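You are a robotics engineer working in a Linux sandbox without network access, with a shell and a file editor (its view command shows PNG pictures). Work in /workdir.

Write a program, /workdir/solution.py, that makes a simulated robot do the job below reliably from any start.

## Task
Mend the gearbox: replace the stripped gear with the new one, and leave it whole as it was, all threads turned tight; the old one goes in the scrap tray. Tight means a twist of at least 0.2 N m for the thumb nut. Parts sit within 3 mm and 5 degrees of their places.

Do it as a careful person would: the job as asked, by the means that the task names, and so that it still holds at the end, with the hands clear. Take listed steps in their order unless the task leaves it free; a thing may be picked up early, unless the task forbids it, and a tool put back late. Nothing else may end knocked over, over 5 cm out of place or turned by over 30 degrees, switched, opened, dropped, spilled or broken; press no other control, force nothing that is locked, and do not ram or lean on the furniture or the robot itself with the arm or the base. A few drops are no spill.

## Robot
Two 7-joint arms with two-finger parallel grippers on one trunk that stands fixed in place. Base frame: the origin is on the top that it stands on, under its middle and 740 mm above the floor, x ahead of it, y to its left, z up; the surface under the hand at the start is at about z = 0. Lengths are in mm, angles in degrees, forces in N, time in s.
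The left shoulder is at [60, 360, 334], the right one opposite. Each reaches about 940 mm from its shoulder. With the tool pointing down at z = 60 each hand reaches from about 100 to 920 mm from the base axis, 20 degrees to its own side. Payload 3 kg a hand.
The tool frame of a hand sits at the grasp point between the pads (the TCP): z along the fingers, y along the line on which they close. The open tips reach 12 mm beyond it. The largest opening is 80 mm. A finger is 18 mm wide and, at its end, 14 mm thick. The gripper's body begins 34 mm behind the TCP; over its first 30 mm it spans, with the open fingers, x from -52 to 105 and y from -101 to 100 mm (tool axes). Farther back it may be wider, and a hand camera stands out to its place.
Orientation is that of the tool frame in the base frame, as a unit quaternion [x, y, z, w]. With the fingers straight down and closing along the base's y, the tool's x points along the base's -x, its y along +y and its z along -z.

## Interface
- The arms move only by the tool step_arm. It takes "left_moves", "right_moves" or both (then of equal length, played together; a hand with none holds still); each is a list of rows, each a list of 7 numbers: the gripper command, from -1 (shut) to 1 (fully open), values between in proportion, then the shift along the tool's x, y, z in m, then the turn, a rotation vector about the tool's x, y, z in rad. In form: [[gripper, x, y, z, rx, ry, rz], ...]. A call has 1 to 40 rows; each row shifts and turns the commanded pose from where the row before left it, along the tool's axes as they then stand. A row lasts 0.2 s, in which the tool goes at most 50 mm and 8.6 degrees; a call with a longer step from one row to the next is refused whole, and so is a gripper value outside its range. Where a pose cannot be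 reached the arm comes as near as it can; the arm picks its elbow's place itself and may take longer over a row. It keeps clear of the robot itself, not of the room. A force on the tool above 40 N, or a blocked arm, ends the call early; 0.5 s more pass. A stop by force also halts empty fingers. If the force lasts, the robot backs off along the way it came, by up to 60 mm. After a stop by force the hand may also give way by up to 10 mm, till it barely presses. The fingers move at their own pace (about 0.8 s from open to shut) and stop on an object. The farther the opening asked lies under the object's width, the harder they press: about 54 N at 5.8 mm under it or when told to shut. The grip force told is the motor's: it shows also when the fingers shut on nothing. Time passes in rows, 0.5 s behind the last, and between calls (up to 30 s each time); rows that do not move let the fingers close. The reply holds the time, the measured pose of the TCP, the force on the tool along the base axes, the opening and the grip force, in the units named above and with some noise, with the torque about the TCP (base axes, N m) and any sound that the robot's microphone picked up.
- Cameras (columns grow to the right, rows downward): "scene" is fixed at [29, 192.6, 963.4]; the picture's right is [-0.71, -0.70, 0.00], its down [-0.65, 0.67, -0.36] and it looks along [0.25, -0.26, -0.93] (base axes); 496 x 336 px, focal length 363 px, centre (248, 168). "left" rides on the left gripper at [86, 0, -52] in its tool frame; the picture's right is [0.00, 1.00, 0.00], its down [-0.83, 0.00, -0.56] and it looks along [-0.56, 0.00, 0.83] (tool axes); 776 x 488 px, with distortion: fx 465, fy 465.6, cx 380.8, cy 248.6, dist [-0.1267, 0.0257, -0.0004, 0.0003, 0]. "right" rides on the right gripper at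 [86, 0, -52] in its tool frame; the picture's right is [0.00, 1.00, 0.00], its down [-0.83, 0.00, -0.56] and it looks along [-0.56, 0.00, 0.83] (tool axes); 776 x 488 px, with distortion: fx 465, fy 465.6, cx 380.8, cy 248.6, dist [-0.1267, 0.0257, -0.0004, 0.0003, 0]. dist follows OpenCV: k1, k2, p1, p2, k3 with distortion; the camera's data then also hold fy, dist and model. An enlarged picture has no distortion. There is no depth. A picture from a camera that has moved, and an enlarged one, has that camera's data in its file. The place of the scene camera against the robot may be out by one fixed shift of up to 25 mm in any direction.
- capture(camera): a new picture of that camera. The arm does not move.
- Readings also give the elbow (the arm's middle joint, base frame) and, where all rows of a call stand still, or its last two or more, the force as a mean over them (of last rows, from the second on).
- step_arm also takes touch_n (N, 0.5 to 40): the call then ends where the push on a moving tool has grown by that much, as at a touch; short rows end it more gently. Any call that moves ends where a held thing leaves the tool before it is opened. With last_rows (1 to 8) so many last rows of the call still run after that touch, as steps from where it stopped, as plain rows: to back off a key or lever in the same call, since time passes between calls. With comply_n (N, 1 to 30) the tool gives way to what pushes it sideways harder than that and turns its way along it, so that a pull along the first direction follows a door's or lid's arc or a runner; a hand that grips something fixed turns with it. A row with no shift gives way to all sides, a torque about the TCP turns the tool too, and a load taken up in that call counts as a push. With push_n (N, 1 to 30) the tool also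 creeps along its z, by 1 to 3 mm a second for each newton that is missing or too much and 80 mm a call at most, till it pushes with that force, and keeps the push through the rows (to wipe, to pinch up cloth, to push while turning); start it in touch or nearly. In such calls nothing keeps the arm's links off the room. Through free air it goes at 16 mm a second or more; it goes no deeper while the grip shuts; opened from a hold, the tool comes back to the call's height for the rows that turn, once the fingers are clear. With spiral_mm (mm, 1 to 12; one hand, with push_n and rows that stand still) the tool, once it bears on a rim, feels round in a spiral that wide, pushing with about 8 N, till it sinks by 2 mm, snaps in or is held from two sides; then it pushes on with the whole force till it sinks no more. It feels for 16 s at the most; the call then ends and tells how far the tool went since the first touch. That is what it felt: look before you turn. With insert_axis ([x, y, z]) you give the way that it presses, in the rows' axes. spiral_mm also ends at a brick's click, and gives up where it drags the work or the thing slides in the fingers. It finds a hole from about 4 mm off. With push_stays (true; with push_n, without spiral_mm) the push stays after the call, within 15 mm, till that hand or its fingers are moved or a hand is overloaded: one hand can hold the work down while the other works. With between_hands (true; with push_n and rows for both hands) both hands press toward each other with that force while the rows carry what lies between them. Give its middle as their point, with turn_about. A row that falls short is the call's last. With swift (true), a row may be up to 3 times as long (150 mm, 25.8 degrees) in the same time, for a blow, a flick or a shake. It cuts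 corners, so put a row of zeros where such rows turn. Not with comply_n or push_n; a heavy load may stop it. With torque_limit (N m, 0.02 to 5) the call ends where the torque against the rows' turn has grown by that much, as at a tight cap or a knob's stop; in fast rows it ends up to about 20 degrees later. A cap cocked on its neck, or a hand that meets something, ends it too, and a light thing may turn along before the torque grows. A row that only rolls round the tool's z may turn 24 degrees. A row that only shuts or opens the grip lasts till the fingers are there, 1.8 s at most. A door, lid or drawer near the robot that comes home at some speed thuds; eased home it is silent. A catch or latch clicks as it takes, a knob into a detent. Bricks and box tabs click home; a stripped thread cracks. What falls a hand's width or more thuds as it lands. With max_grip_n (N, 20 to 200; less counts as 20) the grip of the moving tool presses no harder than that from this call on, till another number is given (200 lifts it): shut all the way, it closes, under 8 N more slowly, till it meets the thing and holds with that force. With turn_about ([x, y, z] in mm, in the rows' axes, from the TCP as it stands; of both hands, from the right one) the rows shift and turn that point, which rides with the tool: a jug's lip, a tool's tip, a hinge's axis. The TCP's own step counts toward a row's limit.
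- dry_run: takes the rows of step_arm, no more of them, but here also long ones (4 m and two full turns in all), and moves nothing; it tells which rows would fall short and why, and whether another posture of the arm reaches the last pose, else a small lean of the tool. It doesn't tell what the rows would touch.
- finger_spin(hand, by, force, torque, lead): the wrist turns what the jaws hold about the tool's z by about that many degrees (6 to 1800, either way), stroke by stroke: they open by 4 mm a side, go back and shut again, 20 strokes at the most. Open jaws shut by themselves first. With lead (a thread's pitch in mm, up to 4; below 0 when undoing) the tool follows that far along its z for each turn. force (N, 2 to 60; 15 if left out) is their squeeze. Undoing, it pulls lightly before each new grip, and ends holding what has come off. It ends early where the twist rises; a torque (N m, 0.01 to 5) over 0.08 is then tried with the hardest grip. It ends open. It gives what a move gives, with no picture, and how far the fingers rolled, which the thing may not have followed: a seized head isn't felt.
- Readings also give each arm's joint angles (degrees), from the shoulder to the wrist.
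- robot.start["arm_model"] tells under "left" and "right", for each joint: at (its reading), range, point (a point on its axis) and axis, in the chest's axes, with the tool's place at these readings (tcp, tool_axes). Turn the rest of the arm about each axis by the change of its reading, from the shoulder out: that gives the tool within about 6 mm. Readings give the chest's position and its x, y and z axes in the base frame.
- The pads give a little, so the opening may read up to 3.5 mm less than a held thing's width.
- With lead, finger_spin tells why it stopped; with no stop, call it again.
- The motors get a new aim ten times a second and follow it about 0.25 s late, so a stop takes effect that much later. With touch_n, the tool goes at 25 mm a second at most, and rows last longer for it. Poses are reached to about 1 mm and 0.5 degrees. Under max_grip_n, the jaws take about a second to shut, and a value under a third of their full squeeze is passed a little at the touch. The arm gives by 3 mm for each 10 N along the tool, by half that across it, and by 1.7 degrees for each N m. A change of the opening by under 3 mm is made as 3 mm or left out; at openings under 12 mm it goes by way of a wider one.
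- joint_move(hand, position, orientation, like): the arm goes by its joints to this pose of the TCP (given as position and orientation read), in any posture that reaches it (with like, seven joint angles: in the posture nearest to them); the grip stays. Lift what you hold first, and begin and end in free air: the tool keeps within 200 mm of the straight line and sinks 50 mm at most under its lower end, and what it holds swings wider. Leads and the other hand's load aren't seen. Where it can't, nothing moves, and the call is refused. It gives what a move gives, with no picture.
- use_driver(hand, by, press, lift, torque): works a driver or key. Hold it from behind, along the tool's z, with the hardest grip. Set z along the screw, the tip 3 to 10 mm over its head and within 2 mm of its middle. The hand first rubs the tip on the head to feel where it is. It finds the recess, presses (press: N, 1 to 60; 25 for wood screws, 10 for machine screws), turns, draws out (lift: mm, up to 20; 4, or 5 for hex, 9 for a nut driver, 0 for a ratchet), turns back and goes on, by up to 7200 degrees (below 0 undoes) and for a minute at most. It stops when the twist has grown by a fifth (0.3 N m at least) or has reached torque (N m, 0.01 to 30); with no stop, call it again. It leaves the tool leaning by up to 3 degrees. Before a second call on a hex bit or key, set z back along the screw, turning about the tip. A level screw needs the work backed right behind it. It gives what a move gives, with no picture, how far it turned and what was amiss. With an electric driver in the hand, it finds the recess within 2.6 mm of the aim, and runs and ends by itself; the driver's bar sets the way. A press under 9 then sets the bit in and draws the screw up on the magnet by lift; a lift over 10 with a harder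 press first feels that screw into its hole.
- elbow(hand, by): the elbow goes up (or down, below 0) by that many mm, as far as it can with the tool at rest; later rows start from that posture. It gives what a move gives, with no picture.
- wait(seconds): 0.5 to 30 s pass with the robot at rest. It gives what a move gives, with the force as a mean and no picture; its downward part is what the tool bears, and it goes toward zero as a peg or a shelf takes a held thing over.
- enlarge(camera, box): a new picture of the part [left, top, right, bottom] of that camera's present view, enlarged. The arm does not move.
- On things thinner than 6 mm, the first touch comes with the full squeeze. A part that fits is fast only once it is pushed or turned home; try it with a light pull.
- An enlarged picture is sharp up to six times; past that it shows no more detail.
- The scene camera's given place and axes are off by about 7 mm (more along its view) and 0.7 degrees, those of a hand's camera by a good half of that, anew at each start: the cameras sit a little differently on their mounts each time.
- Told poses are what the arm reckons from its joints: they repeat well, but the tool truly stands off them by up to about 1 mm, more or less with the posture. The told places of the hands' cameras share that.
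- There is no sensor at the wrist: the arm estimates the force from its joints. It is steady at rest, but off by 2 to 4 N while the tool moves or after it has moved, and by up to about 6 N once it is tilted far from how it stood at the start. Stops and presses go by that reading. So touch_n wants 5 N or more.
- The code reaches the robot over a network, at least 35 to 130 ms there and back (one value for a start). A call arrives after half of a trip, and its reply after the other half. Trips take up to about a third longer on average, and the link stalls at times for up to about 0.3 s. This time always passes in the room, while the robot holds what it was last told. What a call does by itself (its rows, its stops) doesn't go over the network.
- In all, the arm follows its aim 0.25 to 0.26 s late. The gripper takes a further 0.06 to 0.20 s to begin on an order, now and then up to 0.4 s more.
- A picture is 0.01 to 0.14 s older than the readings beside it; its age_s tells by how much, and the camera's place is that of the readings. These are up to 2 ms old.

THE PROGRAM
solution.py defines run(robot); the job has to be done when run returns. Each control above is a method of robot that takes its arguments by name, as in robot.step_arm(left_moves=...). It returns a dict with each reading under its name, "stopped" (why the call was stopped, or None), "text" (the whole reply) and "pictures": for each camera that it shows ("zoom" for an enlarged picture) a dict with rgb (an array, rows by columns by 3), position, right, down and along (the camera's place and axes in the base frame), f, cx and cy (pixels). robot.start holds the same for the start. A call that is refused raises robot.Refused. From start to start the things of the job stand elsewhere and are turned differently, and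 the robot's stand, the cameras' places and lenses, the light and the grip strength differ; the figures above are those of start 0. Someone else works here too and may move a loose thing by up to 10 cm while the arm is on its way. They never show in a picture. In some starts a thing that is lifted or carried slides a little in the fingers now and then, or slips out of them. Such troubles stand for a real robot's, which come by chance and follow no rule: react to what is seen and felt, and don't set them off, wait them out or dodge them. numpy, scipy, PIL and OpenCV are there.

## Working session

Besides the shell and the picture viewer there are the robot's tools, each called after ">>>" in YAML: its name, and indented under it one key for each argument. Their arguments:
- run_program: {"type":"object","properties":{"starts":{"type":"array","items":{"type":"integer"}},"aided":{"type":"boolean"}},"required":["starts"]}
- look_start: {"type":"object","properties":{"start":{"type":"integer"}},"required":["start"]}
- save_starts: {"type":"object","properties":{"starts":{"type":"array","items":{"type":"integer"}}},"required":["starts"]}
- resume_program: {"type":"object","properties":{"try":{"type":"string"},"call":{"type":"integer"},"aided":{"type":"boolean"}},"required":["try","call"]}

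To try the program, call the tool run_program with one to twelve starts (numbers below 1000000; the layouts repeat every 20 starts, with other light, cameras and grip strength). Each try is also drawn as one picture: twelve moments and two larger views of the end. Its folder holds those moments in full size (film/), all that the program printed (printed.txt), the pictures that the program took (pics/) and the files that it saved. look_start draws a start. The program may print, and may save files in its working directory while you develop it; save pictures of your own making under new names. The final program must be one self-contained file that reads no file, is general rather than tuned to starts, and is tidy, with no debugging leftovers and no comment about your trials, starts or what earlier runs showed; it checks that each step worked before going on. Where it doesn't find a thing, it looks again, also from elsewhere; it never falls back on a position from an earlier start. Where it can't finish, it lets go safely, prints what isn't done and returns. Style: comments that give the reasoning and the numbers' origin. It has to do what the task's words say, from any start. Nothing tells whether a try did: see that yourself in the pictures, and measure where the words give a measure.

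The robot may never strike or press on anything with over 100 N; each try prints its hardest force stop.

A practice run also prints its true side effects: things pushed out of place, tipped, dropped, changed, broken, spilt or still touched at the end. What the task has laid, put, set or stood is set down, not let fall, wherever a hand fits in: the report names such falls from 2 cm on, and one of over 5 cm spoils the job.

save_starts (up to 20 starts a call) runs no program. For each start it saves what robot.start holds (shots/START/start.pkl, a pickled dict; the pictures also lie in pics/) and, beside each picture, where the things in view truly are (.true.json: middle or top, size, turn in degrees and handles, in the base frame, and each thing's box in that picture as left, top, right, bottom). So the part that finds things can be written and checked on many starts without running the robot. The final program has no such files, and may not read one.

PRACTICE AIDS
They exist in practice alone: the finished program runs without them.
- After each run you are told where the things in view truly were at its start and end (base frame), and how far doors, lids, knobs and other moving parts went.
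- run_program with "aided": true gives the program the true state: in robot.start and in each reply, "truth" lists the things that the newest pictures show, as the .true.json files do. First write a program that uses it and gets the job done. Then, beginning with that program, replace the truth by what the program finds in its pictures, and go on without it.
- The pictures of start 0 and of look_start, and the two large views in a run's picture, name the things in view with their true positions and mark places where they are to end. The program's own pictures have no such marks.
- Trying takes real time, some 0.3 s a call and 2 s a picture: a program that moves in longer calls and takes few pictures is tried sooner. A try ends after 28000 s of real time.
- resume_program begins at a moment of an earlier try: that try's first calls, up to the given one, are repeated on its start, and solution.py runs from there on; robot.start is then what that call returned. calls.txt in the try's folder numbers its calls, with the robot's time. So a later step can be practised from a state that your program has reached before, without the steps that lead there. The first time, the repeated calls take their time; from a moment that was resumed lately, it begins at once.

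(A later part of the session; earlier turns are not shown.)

```bash
cd /workdir/runs && grep -n '' 027_start12/log.txt | awk -F'[][ ]' '$2>=372 && $2<=441' | cut -c1-215
```

```text
519:[372 816s]    l n=6  [158.  -21.4  82.2] yaw -150.5 tilt 0.2 w 33.4 F [1.2, -1.1, 0.9] j [ 31  10  40 156 -23  17 -58] ely 254 
520:[373 819s]    l n=7 {'max_grip_n': 25} [158.  -22.6  82.3] yaw 138.9 tilt 0.1 w 23.5 F [-2.5, -2.1, 0.2] j [  17   14   51  155  -34   19 -122] ely 261 
521:[374 822s]    l n=7  [158.3 -22.7  82.6] yaw -150.3 tilt 0.4 w 33.4 F [-0.6, -1.6, 0.4] j [ 31  10  40 156 -22  17 -60] ely 254 
522:[375 824s]    l n=7 {'max_grip_n': 25} [158.2 -22.7  82.1] yaw 139.3 tilt 0.3 w 23.5 F [-4.1, -4.6, 0.9] j [  17   14   51  155  -35   19 -120] ely 261 
523:[376 827s]    l n=6  [159.2 -21.9  82.1] yaw -150.1 tilt 0.2 w 33.4 F [0.9, -0.4, 1.2] j [ 31  10  40 156 -23  18 -58] ely 254 
524:[377 829s]    l n=7 {'max_grip_n': 25} [157.5 -22.1  81.4] yaw 139.0 tilt 0.3 w 23.5 F [-3.4, -1.1, 0.3] j [  17   14   51  155  -36   19 -119] ely 262 
525:[378 831s]    l n=7  [158.9 -21.7  82.2] yaw -150.3 tilt 0.1 w 33.4 F [1.0, -1.3, 0.6] j [ 30  10  40 156 -24  18 -58] ely 254 
526:[379 834s]    l n=7 {'max_grip_n': 25} [157.5 -23.   81.7] yaw 139.1 tilt 0.2 w 23.3 F [-3.0, -5.0, 0.3] j [  17   14   51  155  -34   19 -120] ely 261 
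527:[380 836s]    l n=6  [159.  -22.   82.2] yaw -150.0 tilt 0.3 w 33.4 F [1.2, -1.9, -0.4] j [ 31  10  39 156 -23  17 -58] ely 253 
528:[381 839s]    l n=7 {'max_grip_n': 25} [156.9 -22.   80.6] yaw 139.1 tilt 0.2 w 23.5 F [-2.4, -2.1, -0.3] j [  17   14   51  155  -36   20 -119] ely 261 
529:[382 841s]    l n=6  [157.6 -21.7  80.9] yaw -150.2 tilt 0.3 w 33.4 F [0.3, 0.0, 0.3] j [ 30  11  40 156 -23  17 -58] ely 253 
530:[383 844s]    l n=7 {'max_grip_n': 25} [157.7 -22.7  81. ] yaw 139.1 tilt 0.4 w 23.5 F [-2.5, -1.1, 1.5] j [  17   14   51  155  -36   20 -119] ely 261 
531:[384 846s]    l n=6  [158.6 -22.1  81.4] yaw -150.2 tilt 0.2 w 33.4 F [2.2, -0.7, 1.2] j [ 30  11  40 156 -24  17 -57] ely 253 
532:[385 848s]    l n=7 {'max_grip_n': 25} [157.8 -22.4  80.9] yaw 139.1 tilt 0.3 w 23.5 F [-3.2, -1.8, 0.8] j [  16   15   52  154  -37   20 -119] ely 262 
533:[386 850s]    l n=6  [159.  -23.3  81.8] yaw -149.9 tilt 0.3 w 33.4 F [1.4, 0.4, 1.2] j [ 30  11  41 156 -24  18 -57] ely 253 
534:[387 854s]    l n=7 {'max_grip_n': 25} [158.3 -22.5  81.4] yaw 139.1 tilt 0.5 w 24.2 F [-1.1, -4.4, 2.5] j [  17   14   51  155  -36   19 -120] ely 261 
535:[388 856s]    l n=6  [158.5 -21.5  80.5] yaw -150.6 tilt 0.3 w 33.1 F [-0.2, -1.4, -0.5] j [ 31  11  40 156 -24  17 -58] ely 253 
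536:[389 860s]    l n=7 {'max_grip_n': 25} [158.3 -23.4  81.8] yaw 139.4 tilt 0.3 w 24.2 F [-1.7, -3.3, 3.9] j [  16   14   52  155  -36   20 -119] ely 262 
537:[390 862s]    l n=6  [158.5 -22.1  81.3] yaw -150.6 tilt 0.3 w 33.1 F [0.6, -1.3, 0.3] j [ 30  11  40 156 -24  18 -57] ely 253 
538:[391 864s]    l n=7 {'max_grip_n': 25} [158.3 -23.2  81.3] yaw 139.7 tilt 0.3 w 24.2 F [-0.5, -3.3, 2.5] j [  16   15   52  155  -37   20 -118] ely 262 
539:[392 866s]    l n=6  [158.7 -22.3  80.7] yaw -150.7 tilt 0.2 w 33.4 F [0.2, -0.8, 0.7] j [ 30  11  40 156 -25  18 -57] ely 253 
540:[393 869s]    l n=7 {'max_grip_n': 25} [158.4 -23.2  81.2] yaw 139.8 tilt 0.3 w 24.2 F [-0.1, -5.1, 2.2] j [  16   14   51  155  -36   19 -119] ely 262 
541:[394 871s]    l n=6  [158.7 -21.5  80.8] yaw -150.8 tilt 0.2 w 33.1 F [1.5, -1.1, -0.3] j [ 30  11  40 156 -24  17 -58] ely 253 
542:[395 874s]    l n=7 {'max_grip_n': 25} [158.3 -24.1  81.4] yaw 139.5 tilt 0.2 w 24.2 F [-1.0, -3.6, 3.7] j [  16   15   52  154  -36   20 -119] ely 262 
543:[396 875s]    l n=5  [158.9 -22.9  80.9] yaw -165.3 tilt 0.3 w 33.1 F [-0.2, -0.6, 0.9] j [ 27  12  43 155 -27  18 -70] ely 254 
544:[397 881s]    l n=16 {'max_grip_n': 60, 'torque_limit': 0.4} [158.8 -21.8  80.7] yaw 154.7 tilt 0.2 w 24.0 F [1.0, -0.9, 0.1] j [  18   14   50  155  -34   19 -106] ely 260 
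545:[398 882s]    l n=4  [159.  -21.9  80.4] yaw -165.7 tilt 0.3 w 32.9 F [0.2, -1.4, 0.6] j [ 26  12  43 156 -27  18 -71] ely 255 
546:[399 886s]    l n=16 {'max_grip_n': 60, 'torque_limit': 0.4} [158.4 -21.9  81. ] yaw 154.5 tilt 0.0 w 24.0 F [0.4, -1.2, 0.4] j [  20   13   48  155  -32   19 -107] ely 259 
547:[400 888s]    l n=4  [158.7 -21.7  81.1] yaw -165.4 tilt 0.2 w 32.9 F [0.5, -1.0, 0.4] j [ 28  11  42 156 -25  17 -72] ely 254 
548:[401 893s]    l n=16 {'max_grip_n': 60, 'torque_limit': 0.4} [158.1 -22.8  80.8] yaw 154.7 tilt 0.4 w 24.0 F [0.2, -2.1, 0.8] j [  20   13   48  155  -33   19 -106] ely 259 
549:[402 895s]    l n=4  [158.5 -22.8  80.4] yaw -165.6 tilt 0.1 w 32.9 F [0.0, -1.4, 0.6] j [ 28  12  42 156 -27  18 -71] ely 254 
550:[403 899s]    l n=16 {'max_grip_n': 60, 'torque_limit': 0.4} [159.8 -21.4  81.1] yaw 154.7 tilt 0.3 w 23.8 F [6.5, -0.4, 0.3] j [  19   13   49  155  -33   19 -106] ely 260 
551:[404 901s]    l n=4  [158.3 -20.8  80.5] yaw -165.6 tilt 0.4 w 33.1 F [2.2, 2.6, 0.1] j [ 27  11  43 156 -26  18 -71] ely 255 
552:[405 905s]    l n=16 {'max_grip_n': 60, 'torque_limit': 0.4} [160.6 -23.3  81.4] yaw 153.8 tilt 0.5 w 22.6 F [5.4, -3.7, 0.4] j [  19   14   49  155  -34   19 -106] ely 260 
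553:[406 907s]    l n=4  [158.4 -21.6  80.9] yaw -165.2 tilt 0.1 w 33.6 F [1.9, 4.1, 1.0] j [ 27  12  43 156 -27  18 -70] ely 255 
554:[407 909s]    l n=16 {'max_grip_n': 60, 'torque_limit': 0.4} [158.  -22.2  80.2] yaw -166.8 tilt 0.4 w 24.0 F [1.2, 2.7, 3.4] j [ 26  12  43 156 -27  17 -72] ely 254 STOP stopped in row 4 (left hand): the torque
555:[408 910s]    l n=2  [158.1 -22.4  80.3] yaw -165.7 tilt 0.4 w 32.9 F [0.5, -0.1, 1.2] j [ 27  12  43 156 -27  17 -71] ely 254 
556:[409 914s]    l n=16 {'max_grip_n': 60, 'torque_limit': 0.4} [161.2 -22.2  81.2] yaw 169.2 tilt 0.1 w 0.0 F [2.0, -1.2, 0.9] j [ 21  13  48 155 -31  19 -93] ely 258 STOP stopped in row 12 (left hand): the held t
557:[409 914s] PRINT the fingers missed the thumb nut
558:[409 914s] BACK_OFF
559:[410 915s]    l n=1  [161.2 -22.2  81.2] yaw 169.2 tilt 0.1 w 26.9 F [1.3, -1.0, 0.9] j [ 21  13  48 155 -31  19 -93] ely 258 
560:[411 917s]    l n=7  [160.4 -22.  140. ] yaw 169.2 tilt 0.0 w 26.9 F [1.1, -1.3, 0.2] j [  10   -9   68  157   18   28 -128] ely 288 
561:[411 917s] SCREW_ON thumb nut
562:[411 917s]     grasp [159. -22.  81.] yaw -158 tilt 1 askew 0 w 24 body 23.0 tips 3.0
563:[412 919s]    l n=7  [159.1 -21.9 141.3] yaw -158.2 tilt 0.7 w 33.1 F [0.3, -0.5, 0.1] j [  8 -11  72 157  23  28 -99] ely 287 
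564:[413 919s] LOOK 47
565:[413 919s]   see_box gearbox False at [259.  -2.  40.] err [17.8  3.2  0.8] yaw 3.7 tilt 0.8/0   0.2s [0.25]
566:[413 919s] SEARCH gearbox
567:[414 925s]    l n=24  [348.6   1.  411.3] yaw 0.1 tilt 29.7 w 33.1 F [-0.2, -0.3, 1.0] j [-30 -12  66 110  28 100  33] ely 278 
568:[415 925s] LOOK 48
569:[415 925s]   find gearbox True at [241.  -5.  38.] err [ 0.3  0.4 -0.5] yaw 0.2 tilt 0.5/0   1.6s [0.67]
570:[415 925s] PRINT the gearbox was not in its place
571:[415 925s] BACK_OFF
572:[415 925s] SCREW_ON thumb nut
573:[415 925s]     grasp [141. -19.  81.] yaw 158 tilt 0 askew 0 w 24 body 20.0 tips 3.0
574:[416 933s]    l n=30  [140.1 -19.4 140.8] yaw 158.3 tilt 0.7 w 33.1 F [0.3, -0.8, 1.4] j [  18  -10   64  158   21   28 -139] ely 295 
575:[417 933s] LOOK 49
576:[417 933s]   see_box gearbox True at [241.  -5.  39.] err [ 0.3 -0.4  0. ] yaw 0.2 tilt 0.4/0   0.4s [0.63,red0.0,new0.0,blu0.72,gre0.74,cov0.69,thu0.0,thu0.69]
577:[417 933s]   see_fitted thumb nut True at [140. -20.  73.] err [ 0.4 -0.7  0.8] yaw 0.0 tilt 0.4/0 h 0.0  0.0s [0.69]
578:[417 933s]     grasp [140. -20.  81.] yaw 158 tilt 0 askew 0 w 24 body 19.0 tips 3.0
579:[418 934s]    l n=2  [140.4 -19.3 110.9] yaw 158.4 tilt 0.3 w 33.1 F [1.2, -0.2, 0.4] j [   7    3   69  158   -7   20 -118] ely 278 
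580:[419 937s]    l n=8 {'touch_n': 8} [140.6 -19.7  79.9] yaw 157.9 tilt 0.2 w 33.1 F [0.3, -1.7, 0.7] j [  21   13   50  156  -33   18 -101] ely 258 
581:[420 938s]    l n=4  [140.5 -19.   80.1] yaw -164.1 tilt 0.6 w 33.1 F [0.1, -1.3, 1.4] j [ 28  11  44 157 -26  16 -68] ely 254 
582:[421 940s]    l n=6 {'max_grip_n': 25} [140.  -19.7  81.6] yaw 147.8 tilt 0.2 w 24.2 F [-0.2, 0.0, 1.9] j [  18   13   52  156  -34   19 -110] ely 260 
583:[422 942s]    l n=5  [140.3 -19.9  81.2] yaw -164.1 tilt 0.3 w 33.1 F [0.7, -0.4, 1.1] j [ 29  11  44 157 -26  17 -67] ely 254 
584:[423 944s]    l n=6 {'max_grip_n': 25} [140.4 -20.2  80.7] yaw 148.1 tilt 0.1 w 24.2 F [1.5, -0.1, 1.5] j [  18   14   52  156  -35   19 -109] ely 260 
585:[424 946s]    l n=5  [140.3 -20.1  81.3] yaw -164.3 tilt 0.3 w 33.1 F [0.6, -0.8, -0.4] j [ 27  11  45 157 -26  17 -68] ely 255 
586:[425 949s]    l n=6 {'max_grip_n': 25} [140.5 -19.7  80.6] yaw 148.2 tilt 0.4 w 24.2 F [-0.4, -4.1, 0.8] j [  18   14   52  156  -36   19 -108] ely 259 
587:[426 951s]    l n=5  [140.8 -19.3  79.9] yaw -164.1 tilt 0.2 w 33.4 F [0.9, -1.4, 0.8] j [ 28  11  44 157 -28  17 -66] ely 254 
588:[427 953s]    l n=6 {'max_grip_n': 25} [140.7 -19.9  81.4] yaw 148.2 tilt 0.3 w 24.2 F [0.5, -4.0, -0.1] j [  17   14   53  156  -36   19 -108] ely 261 
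589:[428 955s]    l n=5  [140.7 -19.9  80.9] yaw -167.8 tilt 0.0 w 33.1 F [1.0, -0.7, 1.9] j [ 26  11  46 157 -28  17 -70] ely 255 
590:[429 956s]    l n=16 {'max_grip_n': 60, 'torque_limit': 0.4} [140.4 -19.1  80.7] yaw -168.9 tilt 0.1 w 24.0 F [0.7, -2.1, 1.3] j [ 26  11  46 157 -28  17 -71] ely 255 STOP stopped in row 4 (left hand): the torqu
591:[430 958s]    l n=2  [140.5 -19.1  80.5] yaw -167.6 tilt 0.1 w 32.9 F [1.1, -0.7, 1.5] j [ 26  11  46 157 -28  17 -70] ely 255 
592:[431 959s]    l n=16 {'max_grip_n': 60, 'torque_limit': 0.4} [140.1 -19.2  80.5] yaw -169.3 tilt 0.1 w 24.0 F [0.5, -0.1, 3.5] j [ 26  11  46 157 -28  18 -71] ely 255 STOP stopped in row 4 (left hand): the torqu
593:[432 960s]    l n=2  [140.3 -19.2  80.4] yaw -168.0 tilt 0.1 w 32.9 F [0.6, -1.3, 1.9] j [ 26  11  46 157 -28  17 -70] ely 255 
594:[433 965s]    l n=16 {'max_grip_n': 60, 'torque_limit': 0.4} [140.5 -19.5  81.3] yaw 162.9 tilt 0.2 w 23.3 F [0.0, -2.8, 1.6] j [ 20  13  51 156 -33  18 -95] ely 259 STOP stopped in row 14 (left hand): the torqu
595:[434 966s]    l n=1  [140.5 -19.5  81.3] yaw 163.0 tilt 0.1 w 33.4 F [0.4, -1.1, 1.7] j [ 20  13  51 156 -33  18 -95] ely 259 
596:[435 967s]    l n=4  [140.1 -19.4 141.3] yaw 163.0 tilt 0.2 w 33.4 F [0.4, -0.8, 0.2] j [  15  -11   68  158   22   28 -135] ely 294 
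597:[436 967s] LOOK 50
598:[436 967s]   see_box gearbox True at [241.  -5.  39.] err [-0.1 -0.5  0.2] yaw -0.1 tilt 0.3/0   0.4s [0.64,red0.0,new0.0,blu0.73,gre0.76,cov0.56,thu0.0,thu0.74]
599:[436 967s]   see_fitted thumb nut True at [140. -19.  73.] err [ 0.  -0.3  1.2] yaw -0.0 tilt 0.3/0 h 0.0  0.0s [0.74]
600:[436 967s] INSPECT
601:[436 967s] SEARCH scrap tray
602:[437 974s]    l n=29  [349.8   0.2 410.7] yaw 0.1 tilt 30.0 w 33.4 F [1.0, -0.6, 0.2] j [-34 -13  70 110  28 101  32] ely 272 
603:[438 974s] LOOK 51
604:[438 974s]   find scrap tray True at [288. 243.   0.] err [-10.   -0.9  -3.7] yaw 180.0 tilt 0.9/None   0.6s [0.7]
605:[439 974s] LOOK 52
606:[439 974s]   see_loose stripped gear True at [298. 248.  21.] err [-2.2  3.6  1.5] yaw 0.0 tilt 0.5/0   1.8s [0.77,0.77,0.76,0.42,0.51,0.69]
607:[440 980s]    l n=15  [240.8  -5.9 200.5] yaw -92.4 tilt 0.4 w 33.4 F [0.2, -0.9, 1.5] j [ -1 -27  68 151  36  45 -55] ely 282 
608:[441 980s] LOOK 53
609:[441 980s]   see_box gearbox True at [241.  -5.  39.] err [ 0.   0.4 -0.4] yaw -0.4 tilt 0.6/0   0.6s [0.74,red0.64,new0.75,blu0.71,gre0.63,cov0.79,thu0.88,thu0.76]
610:[441 980s]   see_fitted red gear True at [303.   4.  43.] err [ 0.  -0.4 -0.6] yaw -0.5 tilt 0.6/0 h 0.0  0.0s [0.64]
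611:[441 980s]   see_fitted new gear True at [263.  -2.  44.] err [ 0.4  0.4 -0.1] yaw 0.1 tilt 0.6/0 h 0.0  0.1s [0.77]
612:[441 980s]   see_fitted blue gear True at [224.  -7.  49.] err [-0.2  1.1  0.3] yaw 7.8 tilt 0.6/0 h 0.0  0.0s [0.71]
613:[441 980s]   see_fitted green gear True at [179. -13.  50.] err [0.2 1.2 0.8] yaw -0.3 tilt 0.6/0 h 0.0  0.0s [0.63]
614:[441 980s]   see_fitted cover True at [241.  -5.  70.] err [ 0.4 -0.6  0.6] yaw -0.4 tilt 0.6/0 h 0.0  0.0s [0.79]
615:[441 980s]   see_fitted thumb nut True at [342.   9.  71.] err [ 0.5 -0.1 -1. ] yaw 0.0 tilt 0.6/0 h 0.0  0.0s [0.88]
616:[441 980s]   see_fitted thumb nut True at [140. -18.  73.] err [0.3 1.  1.2] yaw 0.0 tilt 0.6/0 h 0.0  0.0s [0.75]
617:[441 980s] PRINT The gearbox is mended, and the stripped gear lies in the scrap tray.
618:[441 980s] LEAVE
```

```bash
cd /workdir/runs && cat 027_start6/printed.txt; sed -n '446,449p;463,466p' 027_start6/calls.txt | cut -c1-600
```

```text
stopped in row 2 (left hand): the force on the tool passed i
stopped in row 1 (left hand): the force on the tool passed i
The gearbox is mended, and the stripped gear lies in the scr
446 934.2 s step_arm
447 935.6 s step_arm
448 936.6 s step_arm
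449 938.8 s step_arm
463 964.0 s step_arm
464 966.1 s step_arm
465 968.4 s step_arm
466 970.4 s step_arm
```

```bash
cd /workdir/runs && grep -n '' 027_start15/log.txt | awk -F'[][ ]' '$2>=296 && $2<=323' | cut -c1-215; echo; for d in 027_start*; do echo == $d; grep 'torque_limit' $d/log.txt | sed -E 's/.*\} \[ *([-0-9. ]+)\] yaw ([-0-9.]+).* w ([0-9.]+) F (\[[^]]*\]).* ely [-0-9]+ ?(STOP stopped in row ([0-9]+) \([a-z]+ hand\): the (....))?.*/w\3:\6\7/' | tr '\n' ' '; echo; done
```

```text
442:[296 706s]    l n=17  [214.9 -48.1  82.1] yaw -4.2 tilt 0.2 w 32.9 F [-1.2, -1.4, -0.2] j [ 64  12   4 149  -3  19  67] ely 226 
443:[297 711s]    l n=18 {'max_grip_n': 25} [213.2 -47.9  80.6] yaw 136.5 tilt 0.1 w 23.4 F [-1.0, 0.9, -1.2] j [  25   17   39  148  -30   22 -132] ely 249 
444:[298 716s]    l n=17  [214.3 -48.1  81. ] yaw -5.3 tilt 0.2 w 33.4 F [-1.0, -0.6, 0.0] j [ 64  12   5 149  -4  19  66] ely 225 
445:[299 721s]    l n=18 {'max_grip_n': 25} [213.6 -47.6  80.7] yaw 136.8 tilt 0.1 w 23.6 F [-3.7, 0.2, 1.1] j [  23   17   40  148  -30   22 -132] ely 250 
446:[300 725s]    l n=17  [213.7 -48.1  81.1] yaw -4.9 tilt 0.5 w 33.4 F [-1.2, -0.5, 1.3] j [ 64  12   5 149  -4  18  67] ely 225 
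447:[301 730s]    l n=18 {'max_grip_n': 25} [215.3 -47.4  79.7] yaw 136.3 tilt 0.3 w 23.4 F [1.0, 3.2, 0.5] j [  24   17   40  148  -30   22 -133] ely 250 
448:[302 733s]    l n=11  [215.  -48.2  80.3] yaw -94.0 tilt 0.4 w 33.4 F [0.2, -0.3, 0.0] j [ 48  13  19 149 -12  19 -16] ely 232 
449:[303 739s]    l n=16 {'max_grip_n': 60, 'torque_limit': 0.4} [213.5 -47.6  79.9] yaw -134.2 tilt 0.5 w 23.7 F [-6.4, 1.9, 4.2] j [ 41  14  25 148 -19  20 -51] ely 236 
450:[304 741s]    l n=4  [214.2 -48.3  79.6] yaw -94.5 tilt 0.2 w 32.7 F [0.3, -0.1, 0.1] j [ 48  13  19 149 -14  19 -15] ely 232 
451:[305 745s]    l n=16 {'max_grip_n': 60, 'torque_limit': 0.4} [213.7 -47.2  80.5] yaw -133.7 tilt 0.2 w 23.7 F [-5.4, 2.2, 1.4] j [ 39  14  27 149 -19  20 -51] ely 238 
452:[306 747s]    l n=4  [214.5 -47.9  80.3] yaw -94.9 tilt 0.2 w 32.7 F [-0.5, -2.1, 0.4] j [ 46  13  20 149 -14  20 -15] ely 233 
453:[307 751s]    l n=16 {'max_grip_n': 60, 'torque_limit': 0.4} [214.3 -46.9  80.1] yaw -133.8 tilt 0.2 w 23.6 F [-1.4, 1.2, 0.9] j [ 38  14  27 149 -20  20 -50] ely 238 
454:[308 754s]    l n=4  [215.  -48.1  80. ] yaw -94.5 tilt 0.2 w 33.4 F [-0.7, -0.6, 0.9] j [ 45  13  21 149 -14  19 -15] ely 234 
455:[309 758s]    l n=16 {'max_grip_n': 60, 'torque_limit': 0.4} [213.2 -47.5  80.7] yaw -133.8 tilt 0.5 w 23.6 F [-3.8, 2.3, 2.6] j [ 38  14  28 148 -20  20 -49] ely 238 
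456:[310 759s]    l n=4  [213.9 -47.9  80.7] yaw -94.9 tilt 0.3 w 33.4 F [-0.2, -1.1, -0.4] j [ 45  13  21 149 -15  19 -14] ely 234 
457:[311 763s]    l n=16 {'max_grip_n': 60, 'torque_limit': 0.4} [213.4 -47.7  80.8] yaw -133.5 tilt 0.3 w 23.2 F [-5.4, 4.3, 5.3] j [ 37  14  29 148 -20  20 -50] ely 239 
458:[312 765s]    l n=4  [215.3 -48.6  80.2] yaw -95.1 tilt 0.3 w 33.1 F [-1.6, -0.4, 0.1] j [ 44  14  22 149 -15  19 -15] ely 234 
459:[313 770s]    l n=16 {'max_grip_n': 60, 'torque_limit': 0.4} [212.3 -47.1  80.6] yaw -133.6 tilt 0.2 w 23.4 F [-2.3, 1.2, 1.3] j [ 36  14  29 149 -21  20 -49] ely 240 
460:[314 772s]    l n=4  [214.3 -48.   80.3] yaw -94.9 tilt 0.2 w 33.4 F [-0.7, -1.2, 1.0] j [ 43  14  23 149 -16  20 -14] ely 235 
461:[315 776s]    l n=16 {'max_grip_n': 60, 'torque_limit': 0.4} [212.6 -47.   80.1] yaw -133.7 tilt 0.1 w 23.2 F [-4.8, -0.1, 1.8] j [ 36  14  30 149 -21  20 -49] ely 240 
462:[316 778s]    l n=4  [213.7 -48.2  80.2] yaw -94.9 tilt 0.4 w 33.1 F [-0.6, -1.4, -0.7] j [ 44  14  23 149 -17  19 -13] ely 235 
463:[317 782s]    l n=16 {'max_grip_n': 60, 'torque_limit': 0.4} [214.3 -48.5  79.9] yaw -134.5 tilt 0.1 w 0.0 F [-3.0, -2.5, 0.1] j [ 35  15  30 148 -22  20 -49] ely 240 STOP stopped in row 16 (left hand): the held
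464:[317 782s] PRINT the fingers missed the thumb nut
465:[317 782s] BACK_OFF
466:[318 783s]    l n=1  [214.5 -48.5  80. ] yaw -134.5 tilt 0.1 w 27.0 F [-1.4, -0.8, 0.2] j [ 35  15  30 148 -22  20 -49] ely 240 
467:[319 786s]    l n=8  [214.1 -48.1 140.2] yaw -134.5 tilt 0.1 w 27.0 F [0.1, -0.2, -1.5] j [ 30   3  39 150  -4  28 -62] ely 276 
468:[319 786s] SCREW_ON thumb nut
469:[319 786s]     grasp [214. -48.  80.] yaw -127 tilt 0 askew 0 w 24 body 35.0 tips 3.0
470:[320 787s]    l n=4  [214.8 -48.8 139.9] yaw -126.5 tilt 0.1 w 33.0 F [-0.4, -0.2, -1.1] j [ 30   3  39 150  -4  28 -54] ely 275 
471:[321 787s] LOOK 48
472:[321 787s]   see_box gearbox False at [ 285. -122.   39.] err [ -4.4 -10.2  -0.2] yaw 6.4 tilt 0.1/0   0.2s [0.18]
473:[321 787s] SEARCH gearbox
474:[322 792s]    l n=20  [349.8  -0.1 410.4] yaw 0.1 tilt 30.0 w 33.0 F [-1.5, 0.5, 0.3] j [ 14  -4  28 110  21  97  39] ely 311 
475:[323 792s] LOOK 49
476:[323 792s]   find gearbox True at [ 289. -112.   39.] err [ 0.1 -0.5 -0.5] yaw 0.4 tilt 0.3/0   1.5s [0.7]
477:[323 792s] PRINT the gearbox was not in its place
478:[323 792s] BACK_OFF
479:[323 792s] SCREW_ON thumb nut
480:[323 792s]     grasp [227. -31.  80.] yaw 157 tilt 0 askew 0 w 24 body 35.0 tips 3.0

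== 027_start0
w23.1:9torq w23.1:10torq w23.1:10torq w23.1:7torq w23.8: w23.1:10torq w23.1:10torq 
== 027_start1
w23.2: w23.2: w23.2: w23.2: w23.2: w23.2: w23.2: w23.2: w23.2: w23.2: w23.2: w23.2: w23.2: w23.2:6torq w23.2:7torq w23.2: w23.2: w23.9:13torq w23.2:5torq w23.2:5torq w23.2:5torq 
== 027_start12
w23.0:5torq w23.0:6torq w23.0:6torq w24.0: w24.0: w24.0: w23.8: w22.6: w24.0:4torq w0.0:12held w24.0:4torq w24.0:4torq w23.3:14torq 
== 027_start15
w23.2:16torq w23.2:4torq w23.2: w23.2: w23.2: w23.2: w23.1: w23.1: w23.2: w23.1: w23.2: w23.2:7torq w23.7: w23.7: w23.6: w23.6: w23.2: w23.4: w23.2: w0.0:16held w23.1:6torq w23.2:7torq w23.2:7torq 
== 027_start16

== 027_start17

== 027_start18
w23.5:5torq w23.2:5torq w23.2:5torq w22.9:12torq w23.2:14torq w23.5:4torq 
== 027_start19
w23.1:5torq w23.1:6torq w23.1:8torq w23.3:5torq w23.1: w23.1: w23.1: w23.1: w23.1: w23.1: w23.1: w23.1:8torq w23.1: w23.1:7torq 
== 027_start3
w23.1:16torq w23.1:5torq w23.1:5torq w23.1:9torq w23.1:10torq w23.1:10torq 
== 027_start6
w23.8:5torq w23.8:5torq w23.2:4torq w24.0:3forc w23.2: w23.2: w23.0: w23.0: w23.0: w23.0: w23.0: w23.2: w23.2: w23.5:8torq w23.2:7torq w23.2:7torq 
== 027_start9
w23.7:5torq w23.2: w23.2: w23.2: w23.2: w23.1: w23.1: w23.1: w23.2:6torq w23.1: w23.2: w23.2: w23.2:6torq w23.8: w23.7: w23.7: w23.8: w23.7: w23.4: w23.5: w23.5: w23.2: w23.2: w23.2: w23.2: w23.1: w23.2: w23.1: w23.2: w23.1: w23.1: w23.1: w23.2: w23.1: w23.2: w23.2:7torq w23.2: w23.2: w23.2:7torq w23.2: w23.1:6torq 
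```

```bash
cd /workdir/runs && grep -n '' 027_start17/log.txt | awk -F'[][ ]' '$2>=54 && $2<=100' | cut -c1-235
```

```text
80:[54 159s]    r n=13 {'max_grip_n': 25} [386.4  47.9  86.6] yaw -148.6 tilt 0.3 w 23.5 F [-1.8, -0.2, 2.9] j [  19   24   30  132  -26   29 -142] ely -257 
81:[55 163s]    r n=12  [386.   48.1  85.9] yaw -18.6 tilt 0.3 w 33.5 F [0.3, 0.7, 1.0] j [ 63  21 -11 133   8  26  64] ely -198 
82:[56 166s]    r n=13 {'max_grip_n': 25} [385.9  47.3  85.9] yaw -148.9 tilt 0.1 w 24.0 F [-3.3, 1.0, 1.8] j [  19   24   30  132  -25   29 -142] ely -258 
83:[56 166s] PICK_UP thumb nut
84:[57 168s]    r n=1 {'max_grip_n': 40} [385.9  47.2  85.9] yaw -149.0 tilt 0.2 w 23.8 F [-3.8, 1.0, 1.8] j [  19   24   30  132  -25   29 -142] ely -258 
85:[58 169s]    r n=3 {'touch_n': 10} [387.4  47.   96.1] yaw -149.3 tilt 0.2 w 23.8 F [-0.3, 1.2, 0.4] j [  18   23   31  132  -24   30 -143] ely -261 
86:[59 169s] LOOK 12
87:[59 169s]   see_box gearbox True at [389. -53.  40.] err [1.2 0.7 1. ] yaw -0.1 tilt 0.4/0   0.4s [0.67,red0.68,str0.74,blu0.8,gre0.69,cov0.69,thu0.0]
88:[60 169s] LOOK 13
89:[60 169s]   see_held thumb nut True at [389.  47.  89.] err [0.7 0.3 1.3] yaw -0.0 tilt 0.4/0  [ -1.2   0.4 -13.8  -0.2  -0.2  60. ] 0.1s [0.88]
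90:[60 169s] SET_DOWN thumb nut
91:[61 175s]    r n=17  [251.6  71.9  50.1] yaw 120.2 tilt 0.3 w 23.8 F [0.5, 0.9, 0.8] j [ 48  22  15 141 -18  19 -41] ely -202 
92:[62 176s]    r n=3  [251.   70.8  23.5] yaw 119.7 tilt 0.3 w 23.2 F [2.0, 0.7, 0.6] j [ 50  26  12 140 -21  16 -38] ely -185 
93:[63 177s]    r n=7 {'touch_n': 6} [251.4  71.8  23.3] yaw 119.7 tilt 0.3 w 23.0 F [1.4, 0.5, 0.6] j [ 50  27  12 140 -21  16 -38] ely -185 STOP stopped in row 3 (right hand): the force on the tool changed by as much as was asked; th
94:[64 178s]    r n=7 {'touch_n': 9} [251.3  71.6  23.3] yaw 119.7 tilt 0.3 w 23.0 F [0.0, 0.2, 0.2] j [ 50  27  12 140 -21  16 -38] ely -185 STOP stopped in row 3 (right hand): the force on the tool changed by as much as was asked; th
95:[64 178s]   -> feel_down 9.5
96:[65 180s]    r n=3  [251.5  71.4  43.2] yaw 119.7 tilt 0.3 w 23.0 F [-0.2, 0.3, 1.0] j [ 48  23  15 141 -20  18 -39] ely -198 
97:[65 180s] SEARCH gearbox scrap tray gear board leaflet new gear
98:[66 183s] TEXT heard: thud, thud
99:[66 183s]    r n=19  [332.2  14.9 342.7] yaw 23.3 tilt 24.4 w 0.0 F [2.0, 2.0, 2.8] j [ 30  -5  17 121  19  82  17] ely -315 STOP stopped in row 15 (right hand): the held thing left the tool; the commanded pose is now the measured o
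100:[67 184s]    r n=2  [332.2  14.8 342.7] yaw 23.1 tilt 24.4 w 0.0 F [2.4, 2.0, 3.3] j [ 30  -5  17 122  19  82  17] ely -315 
101:[67 184s] PRINT the thumb nut slipped out of the fingers
102:[67 184s] BACK_OFF
103:[68 186s]    r n=1  [332.2  14.8 342.6] yaw 23.1 tilt 24.4 w 27.0 F [2.4, 1.9, 3.2] j [ 30  -5  17 122  19  82  17] ely -315 
104:[68 186s] SET_ASIDE thumb nut
105:[68 186s] SEARCH thumb nut
106:[69 188s]    r n=6  [349.7  -0.2 409.8] yaw 0.2 tilt 30.0 w 27.0 F [2.0, 3.1, -0.1] j [ 27  -4  15 111  21  96  39] ely -316 
107:[70 188s] LOOK 14
108:[70 188s]   find thumb nut True at [130. 314.  12.] err [ 1.2  5.  -0. ] yaw -0.0 tilt 91.1/90   0.7s [0.55,0.55,0.59,0.66,0.48,0.0,0.0,0.0,0.0,0.0,0.68,0.37,0.32,0.68,0.39,0.0,0.0,0.0,0.0,0.0,0.29,0.27,0.35,0.35,0.28]
109:[70 188s]     grasp [132. 308.  19.] yaw -120 tilt 35 askew 72 w 24 body -58.0 tips -29.7
110:[71 196s] TEXT right hand out of reach, approached as far as the arm can: row 33 (row 33: the arm would meet the other arm; short by 11.0 mm and 8.0 degrees)
111:[71 196s]    r n=40  [161.9 260.8 315.5] yaw -135.0 tilt 34.3 w 32.9 F [1.0, 1.8, 0.1] j [  47    7   31  121   38   34 -176] ely -251 
112:[72 197s] TEXT right hand out of reach, approached as far as the arm can: row 1 (row 1: the arm would meet the other arm; short by 35.0 mm and 0.0 degrees)
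113:[72 197s]    r n=1  [162.  260.7 315.6] yaw -135.0 tilt 34.3 w 32.9 F [1.0, 1.8, 0.1] j [  47    7   31  121   38   34 -176] ely -251 
114:[73 197s] LOOK 15
115:[73 197s]   see_loose thumb nut True at [128. 310.  12.] err [-0.7  1.   0.2] yaw -0.0 tilt 93.0/90   0.3s [0.75,0.43,0.55,0.79,0.42]
116:[73 197s]     grasp [134. 314.  19.] yaw 72 tilt 40 askew 66 w 24 body -51.0 tips -18.8
117:[74 202s] TEXT right hand out of reach, approached as far as the arm can: row 16 (row 16: the arm would meet the other arm; short by 4.0 mm and 8.0 degrees)
118:[74 202s]    r n=28  [166.6 302.5 280.5] yaw 128.5 tilt 30.1 w 32.9 F [1.5, 3.5, 1.3] j [ 61  30  16  88  23  72 -62] ely -153 
119:[75 202s] LOOK 16
120:[75 202s]   see_loose thumb nut False at [128. 310.  12.] err [-0.7  1.   0.2] yaw -0.0 tilt 93.0/90   0.3s [0.68,0.0,0.58,0.64,0.0,thu0.61]
121:[75 202s] SEARCH thumb nut
122:[76 207s]    r n=20  [349.4  -0.3 409.5] yaw -0.1 tilt 29.8 w 32.9 F [-1.2, 3.2, 1.8] j [ 44  -4  -2 111  20  96  40] ely -321 
123:[77 207s] LOOK 17
124:[77 207s]   find thumb nut True at [127. 308.  11.] err [-2.2 -1.2 -1.3] yaw 0.0 tilt 33.6/90   0.8s [0.71,0.57,0.71,0.66,0.46,0.0,0.0,0.0,0.0,0.0,0.67,0.39,0.4,0.67,0.16,0.64,0.4,0.42,0.76,0.4,0.31,0.3,0.28,0.47,0.35]
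125:[77 207s] PRINT the thumb nut was not in its place
126:[77 207s] BACK_OFF
127:[77 207s] SET_ASIDE thumb nut
128:[77 207s]     grasp [133. 308.  20.] yaw -180 tilt 34 askew 0 w 24 body -12.0 tips -1.8
129:[78 214s] TEXT right hand out of reach, approached as far as the arm can: row 26 (row 26: the arm would meet the robot's body; short by 19.0 mm and 7.0 degrees)
130:[78 214s]    r n=27  [172.3 297.8  83.6] yaw 173.8 tilt 33.8 w 32.9 F [1.0, 4.3, 1.1] j [  56   48   21   89   20   58 -114] ely -105 
131:[79 214s] LOOK 18
132:[79 214s]   see_loose thumb nut True at [130. 309.  13.] err [0.6 0.2 0.9] yaw -0.0 tilt 89.7/90   0.2s [0.34,0.3,0.45,0.83,0.42]
133:[79 214s]     grasp [136. 313.  20.] yaw 72 tilt 38 askew 66 w 24 body -52.0 tips -17.7
134:[80 218s] TEXT right hand out of reach, approached as far as the arm can: row 13 (row 13: the arm would meet the other arm; short by 1.0 mm and 5.0 degrees)
135:[80 218s]    r n=24  [170.4 312.  260.6] yaw 119.8 tilt 35.2 w 32.9 F [1.4, 3.1, 0.6] j [ 62  39  15  76  22  83 -51] ely -121 
136:[81 218s] LOOK 19
137:[81 218s]   see_loose thumb nut True at [129. 311.  13.] err [0.4 1.6 1.3] yaw -0.0 tilt 88.4/90   0.2s [0.79,0.49,0.43,0.8,0.39]
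138:[81 218s]     grasp [135. 314.  20.] yaw 71 tilt 37 askew 66 w 24 body -52.0 tips -18.0
139:[82 219s] TEXT right hand out of reach, approached as far as the arm can: row 2 (row 2: the arm would meet the other arm; short by 2.0 mm and 7.0 degrees)
140:[82 219s]    r n=13  [170.8 311.8 260.2] yaw 119.8 tilt 35.1 w 32.9 F [1.4, 2.8, 0.8] j [ 62  39  15  76  22  83 -51] ely -122 
141:[83 219s] LOOK 20
142:[83 219s]   see_loose thumb nut True at [130. 310.  14.] err [1.2 1.3 2. ] yaw 0.0 tilt 89.6/90   0.2s [0.79,0.39,0.47,0.78,0.39]
143:[83 219s]     grasp [136. 314.  21.] yaw 71 tilt 37 askew 66 w 24 body -51.0 tips -17.1
144:[84 221s] TEXT right hand out of reach, approached as far as the arm can: row 2 (row 2: the arm would meet the other arm; short by 2.0 mm and 7.0 degrees)
145:[84 221s]    r n=13  [170.8 311.8 260.2] yaw 119.8 tilt 35.1 w 32.9 F [1.5, 2.8, 0.7] j [ 62  39  15  76  22  83 -51] ely -122 
146:[85 221s] LOOK 21
147:[85 221s]   see_loose thumb nut True at [130. 310.  14.] err [1.3 1.2 2.3] yaw 0.0 tilt 89.5/90   0.2s [0.77,0.38,0.46,0.77,0.42]
148:[85 221s]     grasp [136. 314.  21.] yaw 71 tilt 37 askew 66 w 24 body -51.0 tips -16.9
149:[86 222s] TEXT right hand out of reach, approached as far as the arm can: row 2 (row 2: the arm would meet the other arm; short by 2.0 mm and 7.0 degrees)
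150:[86 222s]    r n=13  [170.8 311.8 260.2] yaw 119.8 tilt 35.1 w 32.9 F [1.6, 2.8, 0.7] j [ 62  39  15  76  22  83 -51] ely -122 
151:[87 222s] LOOK 22
152:[87 222s]   see_loose thumb nut True at [130. 310.  15.] err [1.4 1.2 2.5] yaw 0.0 tilt 89.4/90   0.2s [0.79,0.43,0.41,0.77,0.4]
153:[87 222s]     grasp [136. 314.  21.] yaw 71 tilt 37 askew 66 w 24 body -51.0 tips -16.9
154:[87 222s] PRINT the thumb nut has moved
155:[87 222s] BACK_OFF
156:[87 222s] SET_ASIDE thumb nut
157:[87 222s]     grasp [136. 314.  21.] yaw -109 tilt 37 askew 66 w 24 body -51.0 tips -16.9
158:[88 226s] TEXT right hand out of reach, approached as far as the arm can: row 15 (row 15: the arm would meet the other arm; short by 1.0 mm and 7.0 degrees)
159:[88 226s]    r n=24  [170.9 320.3 253.1] yaw -145.3 tilt 36.7 w 32.9 F [1.5, 2.6, 2.1] j [  53   46   30   69   12   86 -139] ely -113 
160:[89 226s] LOOK 23
161:[89 226s]   see_loose thumb nut False at [130. 310.  15.] err [1.4 1.2 2.5] yaw 0.0 tilt 89.4/90   0.0s [0.0,0.0,0.0,0.0,0.0,thu0.0]
162:[89 226s] SEARCH thumb nut
163:[90 234s]    r n=31  [350.3  -0.6 379.4] yaw -0.1 tilt 11.9 w 32.9 F [1.1, 2.2, 1.2] j [ 44 -12   3 124  10  77  44] ely -346 
164:[91 234s] LOOK 24
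165:[91 234s]   find thumb nut False at [130. 310.  15.] err [1.4 1.2 2.5] yaw 0.0 tilt 89.4/90   0.8s [0.52,0.55,0.48,0.5,0.42,0.0,0.0,0.0,0.0,0.0,0.56,0.37,0.37,0.56,0.36,0.34,0.35,0.39,0.76,0.4,0.27,0.26,0.39,0.48,0.37]
166:[92 237s]    r n=8  [ 379.6 -199.4  300.4] yaw 0.2 tilt 34.1 w 32.9 F [2.0, 2.7, 1.7] j [ 32 -11 -12 134  10  89  18] ely -363 
167:[93 237s] LOOK 25
168:[93 237s]   find thumb nut False at [130. 310.  15.] err [1.4 1.2 2.5] yaw 0.0 tilt 89.4/90   0.8s [0.46,0.26,0.38,0.55,0.23,0.0,0.0,0.0,0.0,0.0,0.63,0.36,0.46,0.63,0.34,0.0,0.0,0.0,0.0,0.0,0.29,0.32,0.3,0.37,0.32]
169:[94 241s]    r n=12  [381.9 199.5 300. ] yaw 0.0 tilt 33.8 w 32.9 F [1.0, 3.7, -0.3] j [50 32  3 77 25 92 49] ely -175 
170:[95 241s] LOOK 26
171:[95 241s]   find thumb nut False at [130. 310.  15.] err [1.4 1.2 2.5] yaw 0.0 tilt 89.4/90   0.8s [0.0,0.0,0.0,0.0,0.0,0.57,0.28,0.28,0.7,0.21,0.0,0.0,0.0,0.0,0.0,0.51,0.44,0.38,0.62,0.38,0.27,0.28,0.36,0.53,0.22]
172:[96 244s]    r n=8  [328.7   0.1 300.5] yaw 0.0 tilt 42.2 w 32.9 F [1.9, 4.1, 0.9] j [ 41   4   0 119  27  91  33] ely -292 
173:[97 244s] LOOK 27
174:[97 244s]   find thumb nut True at [128. 309.  13.] err [-1.4  0.5  1.2] yaw -0.0 tilt 89.4/90   0.8s [0.59,0.54,0.67,0.69,0.36,0.0,0.0,0.0,0.0,0.0,0.5,0.39,0.42,0.5,0.29,0.5,0.39,0.43,0.53,0.42,0.36,0.39,0.52,0.48,0.41]
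175:[97 244s] PRINT the thumb nut was not in its place
176:[97 244s] BACK_OFF
177:[97 244s] SET_ASIDE thumb nut
178:[97 244s]     grasp [134. 313.  20.] yaw 71 tilt 37 askew 66 w 24 body -54.0 tips -19.7
179:[98 248s] TEXT right hand out of reach, approached as far as the arm can: row 11 (row 11: the arm would meet the other arm; short by 18.0 mm and 3.0 degrees)
180:[98 248s]    r n=16  [178.1 307.7 260. ] yaw 67.7 tilt 37.8 w 32.9 F [1.6, 3.8, -0.2] j [60 42 16 70 21 90  3] ely -113 
181:[99 248s] LOOK 28
182:[99 248s]   see_loose thumb nut True at [130. 310.  14.] err [0.5 1.3 1.6] yaw -0.0 tilt 87.9/90   0.2s [0.7,0.44,0.49,0.71,0.45]
183:[99 248s]     grasp [136. 315.  20.] yaw 73 tilt 40 askew 60 w 24 body -49.0 tips -17.4
184:[100 250s] TEXT right hand out of reach, approached as far as the arm can: row 2 (row 2: the arm would meet the other arm; short by 22.0 mm and 6.0 degrees)
185:[100 250s]    r n=7  [178.4 307.5 260.5] yaw 67.4 tilt 37.7 w 32.9 F [1.5, 3.8, 0.4] j [60 42 16 70 21 90  3] ely -113 
```

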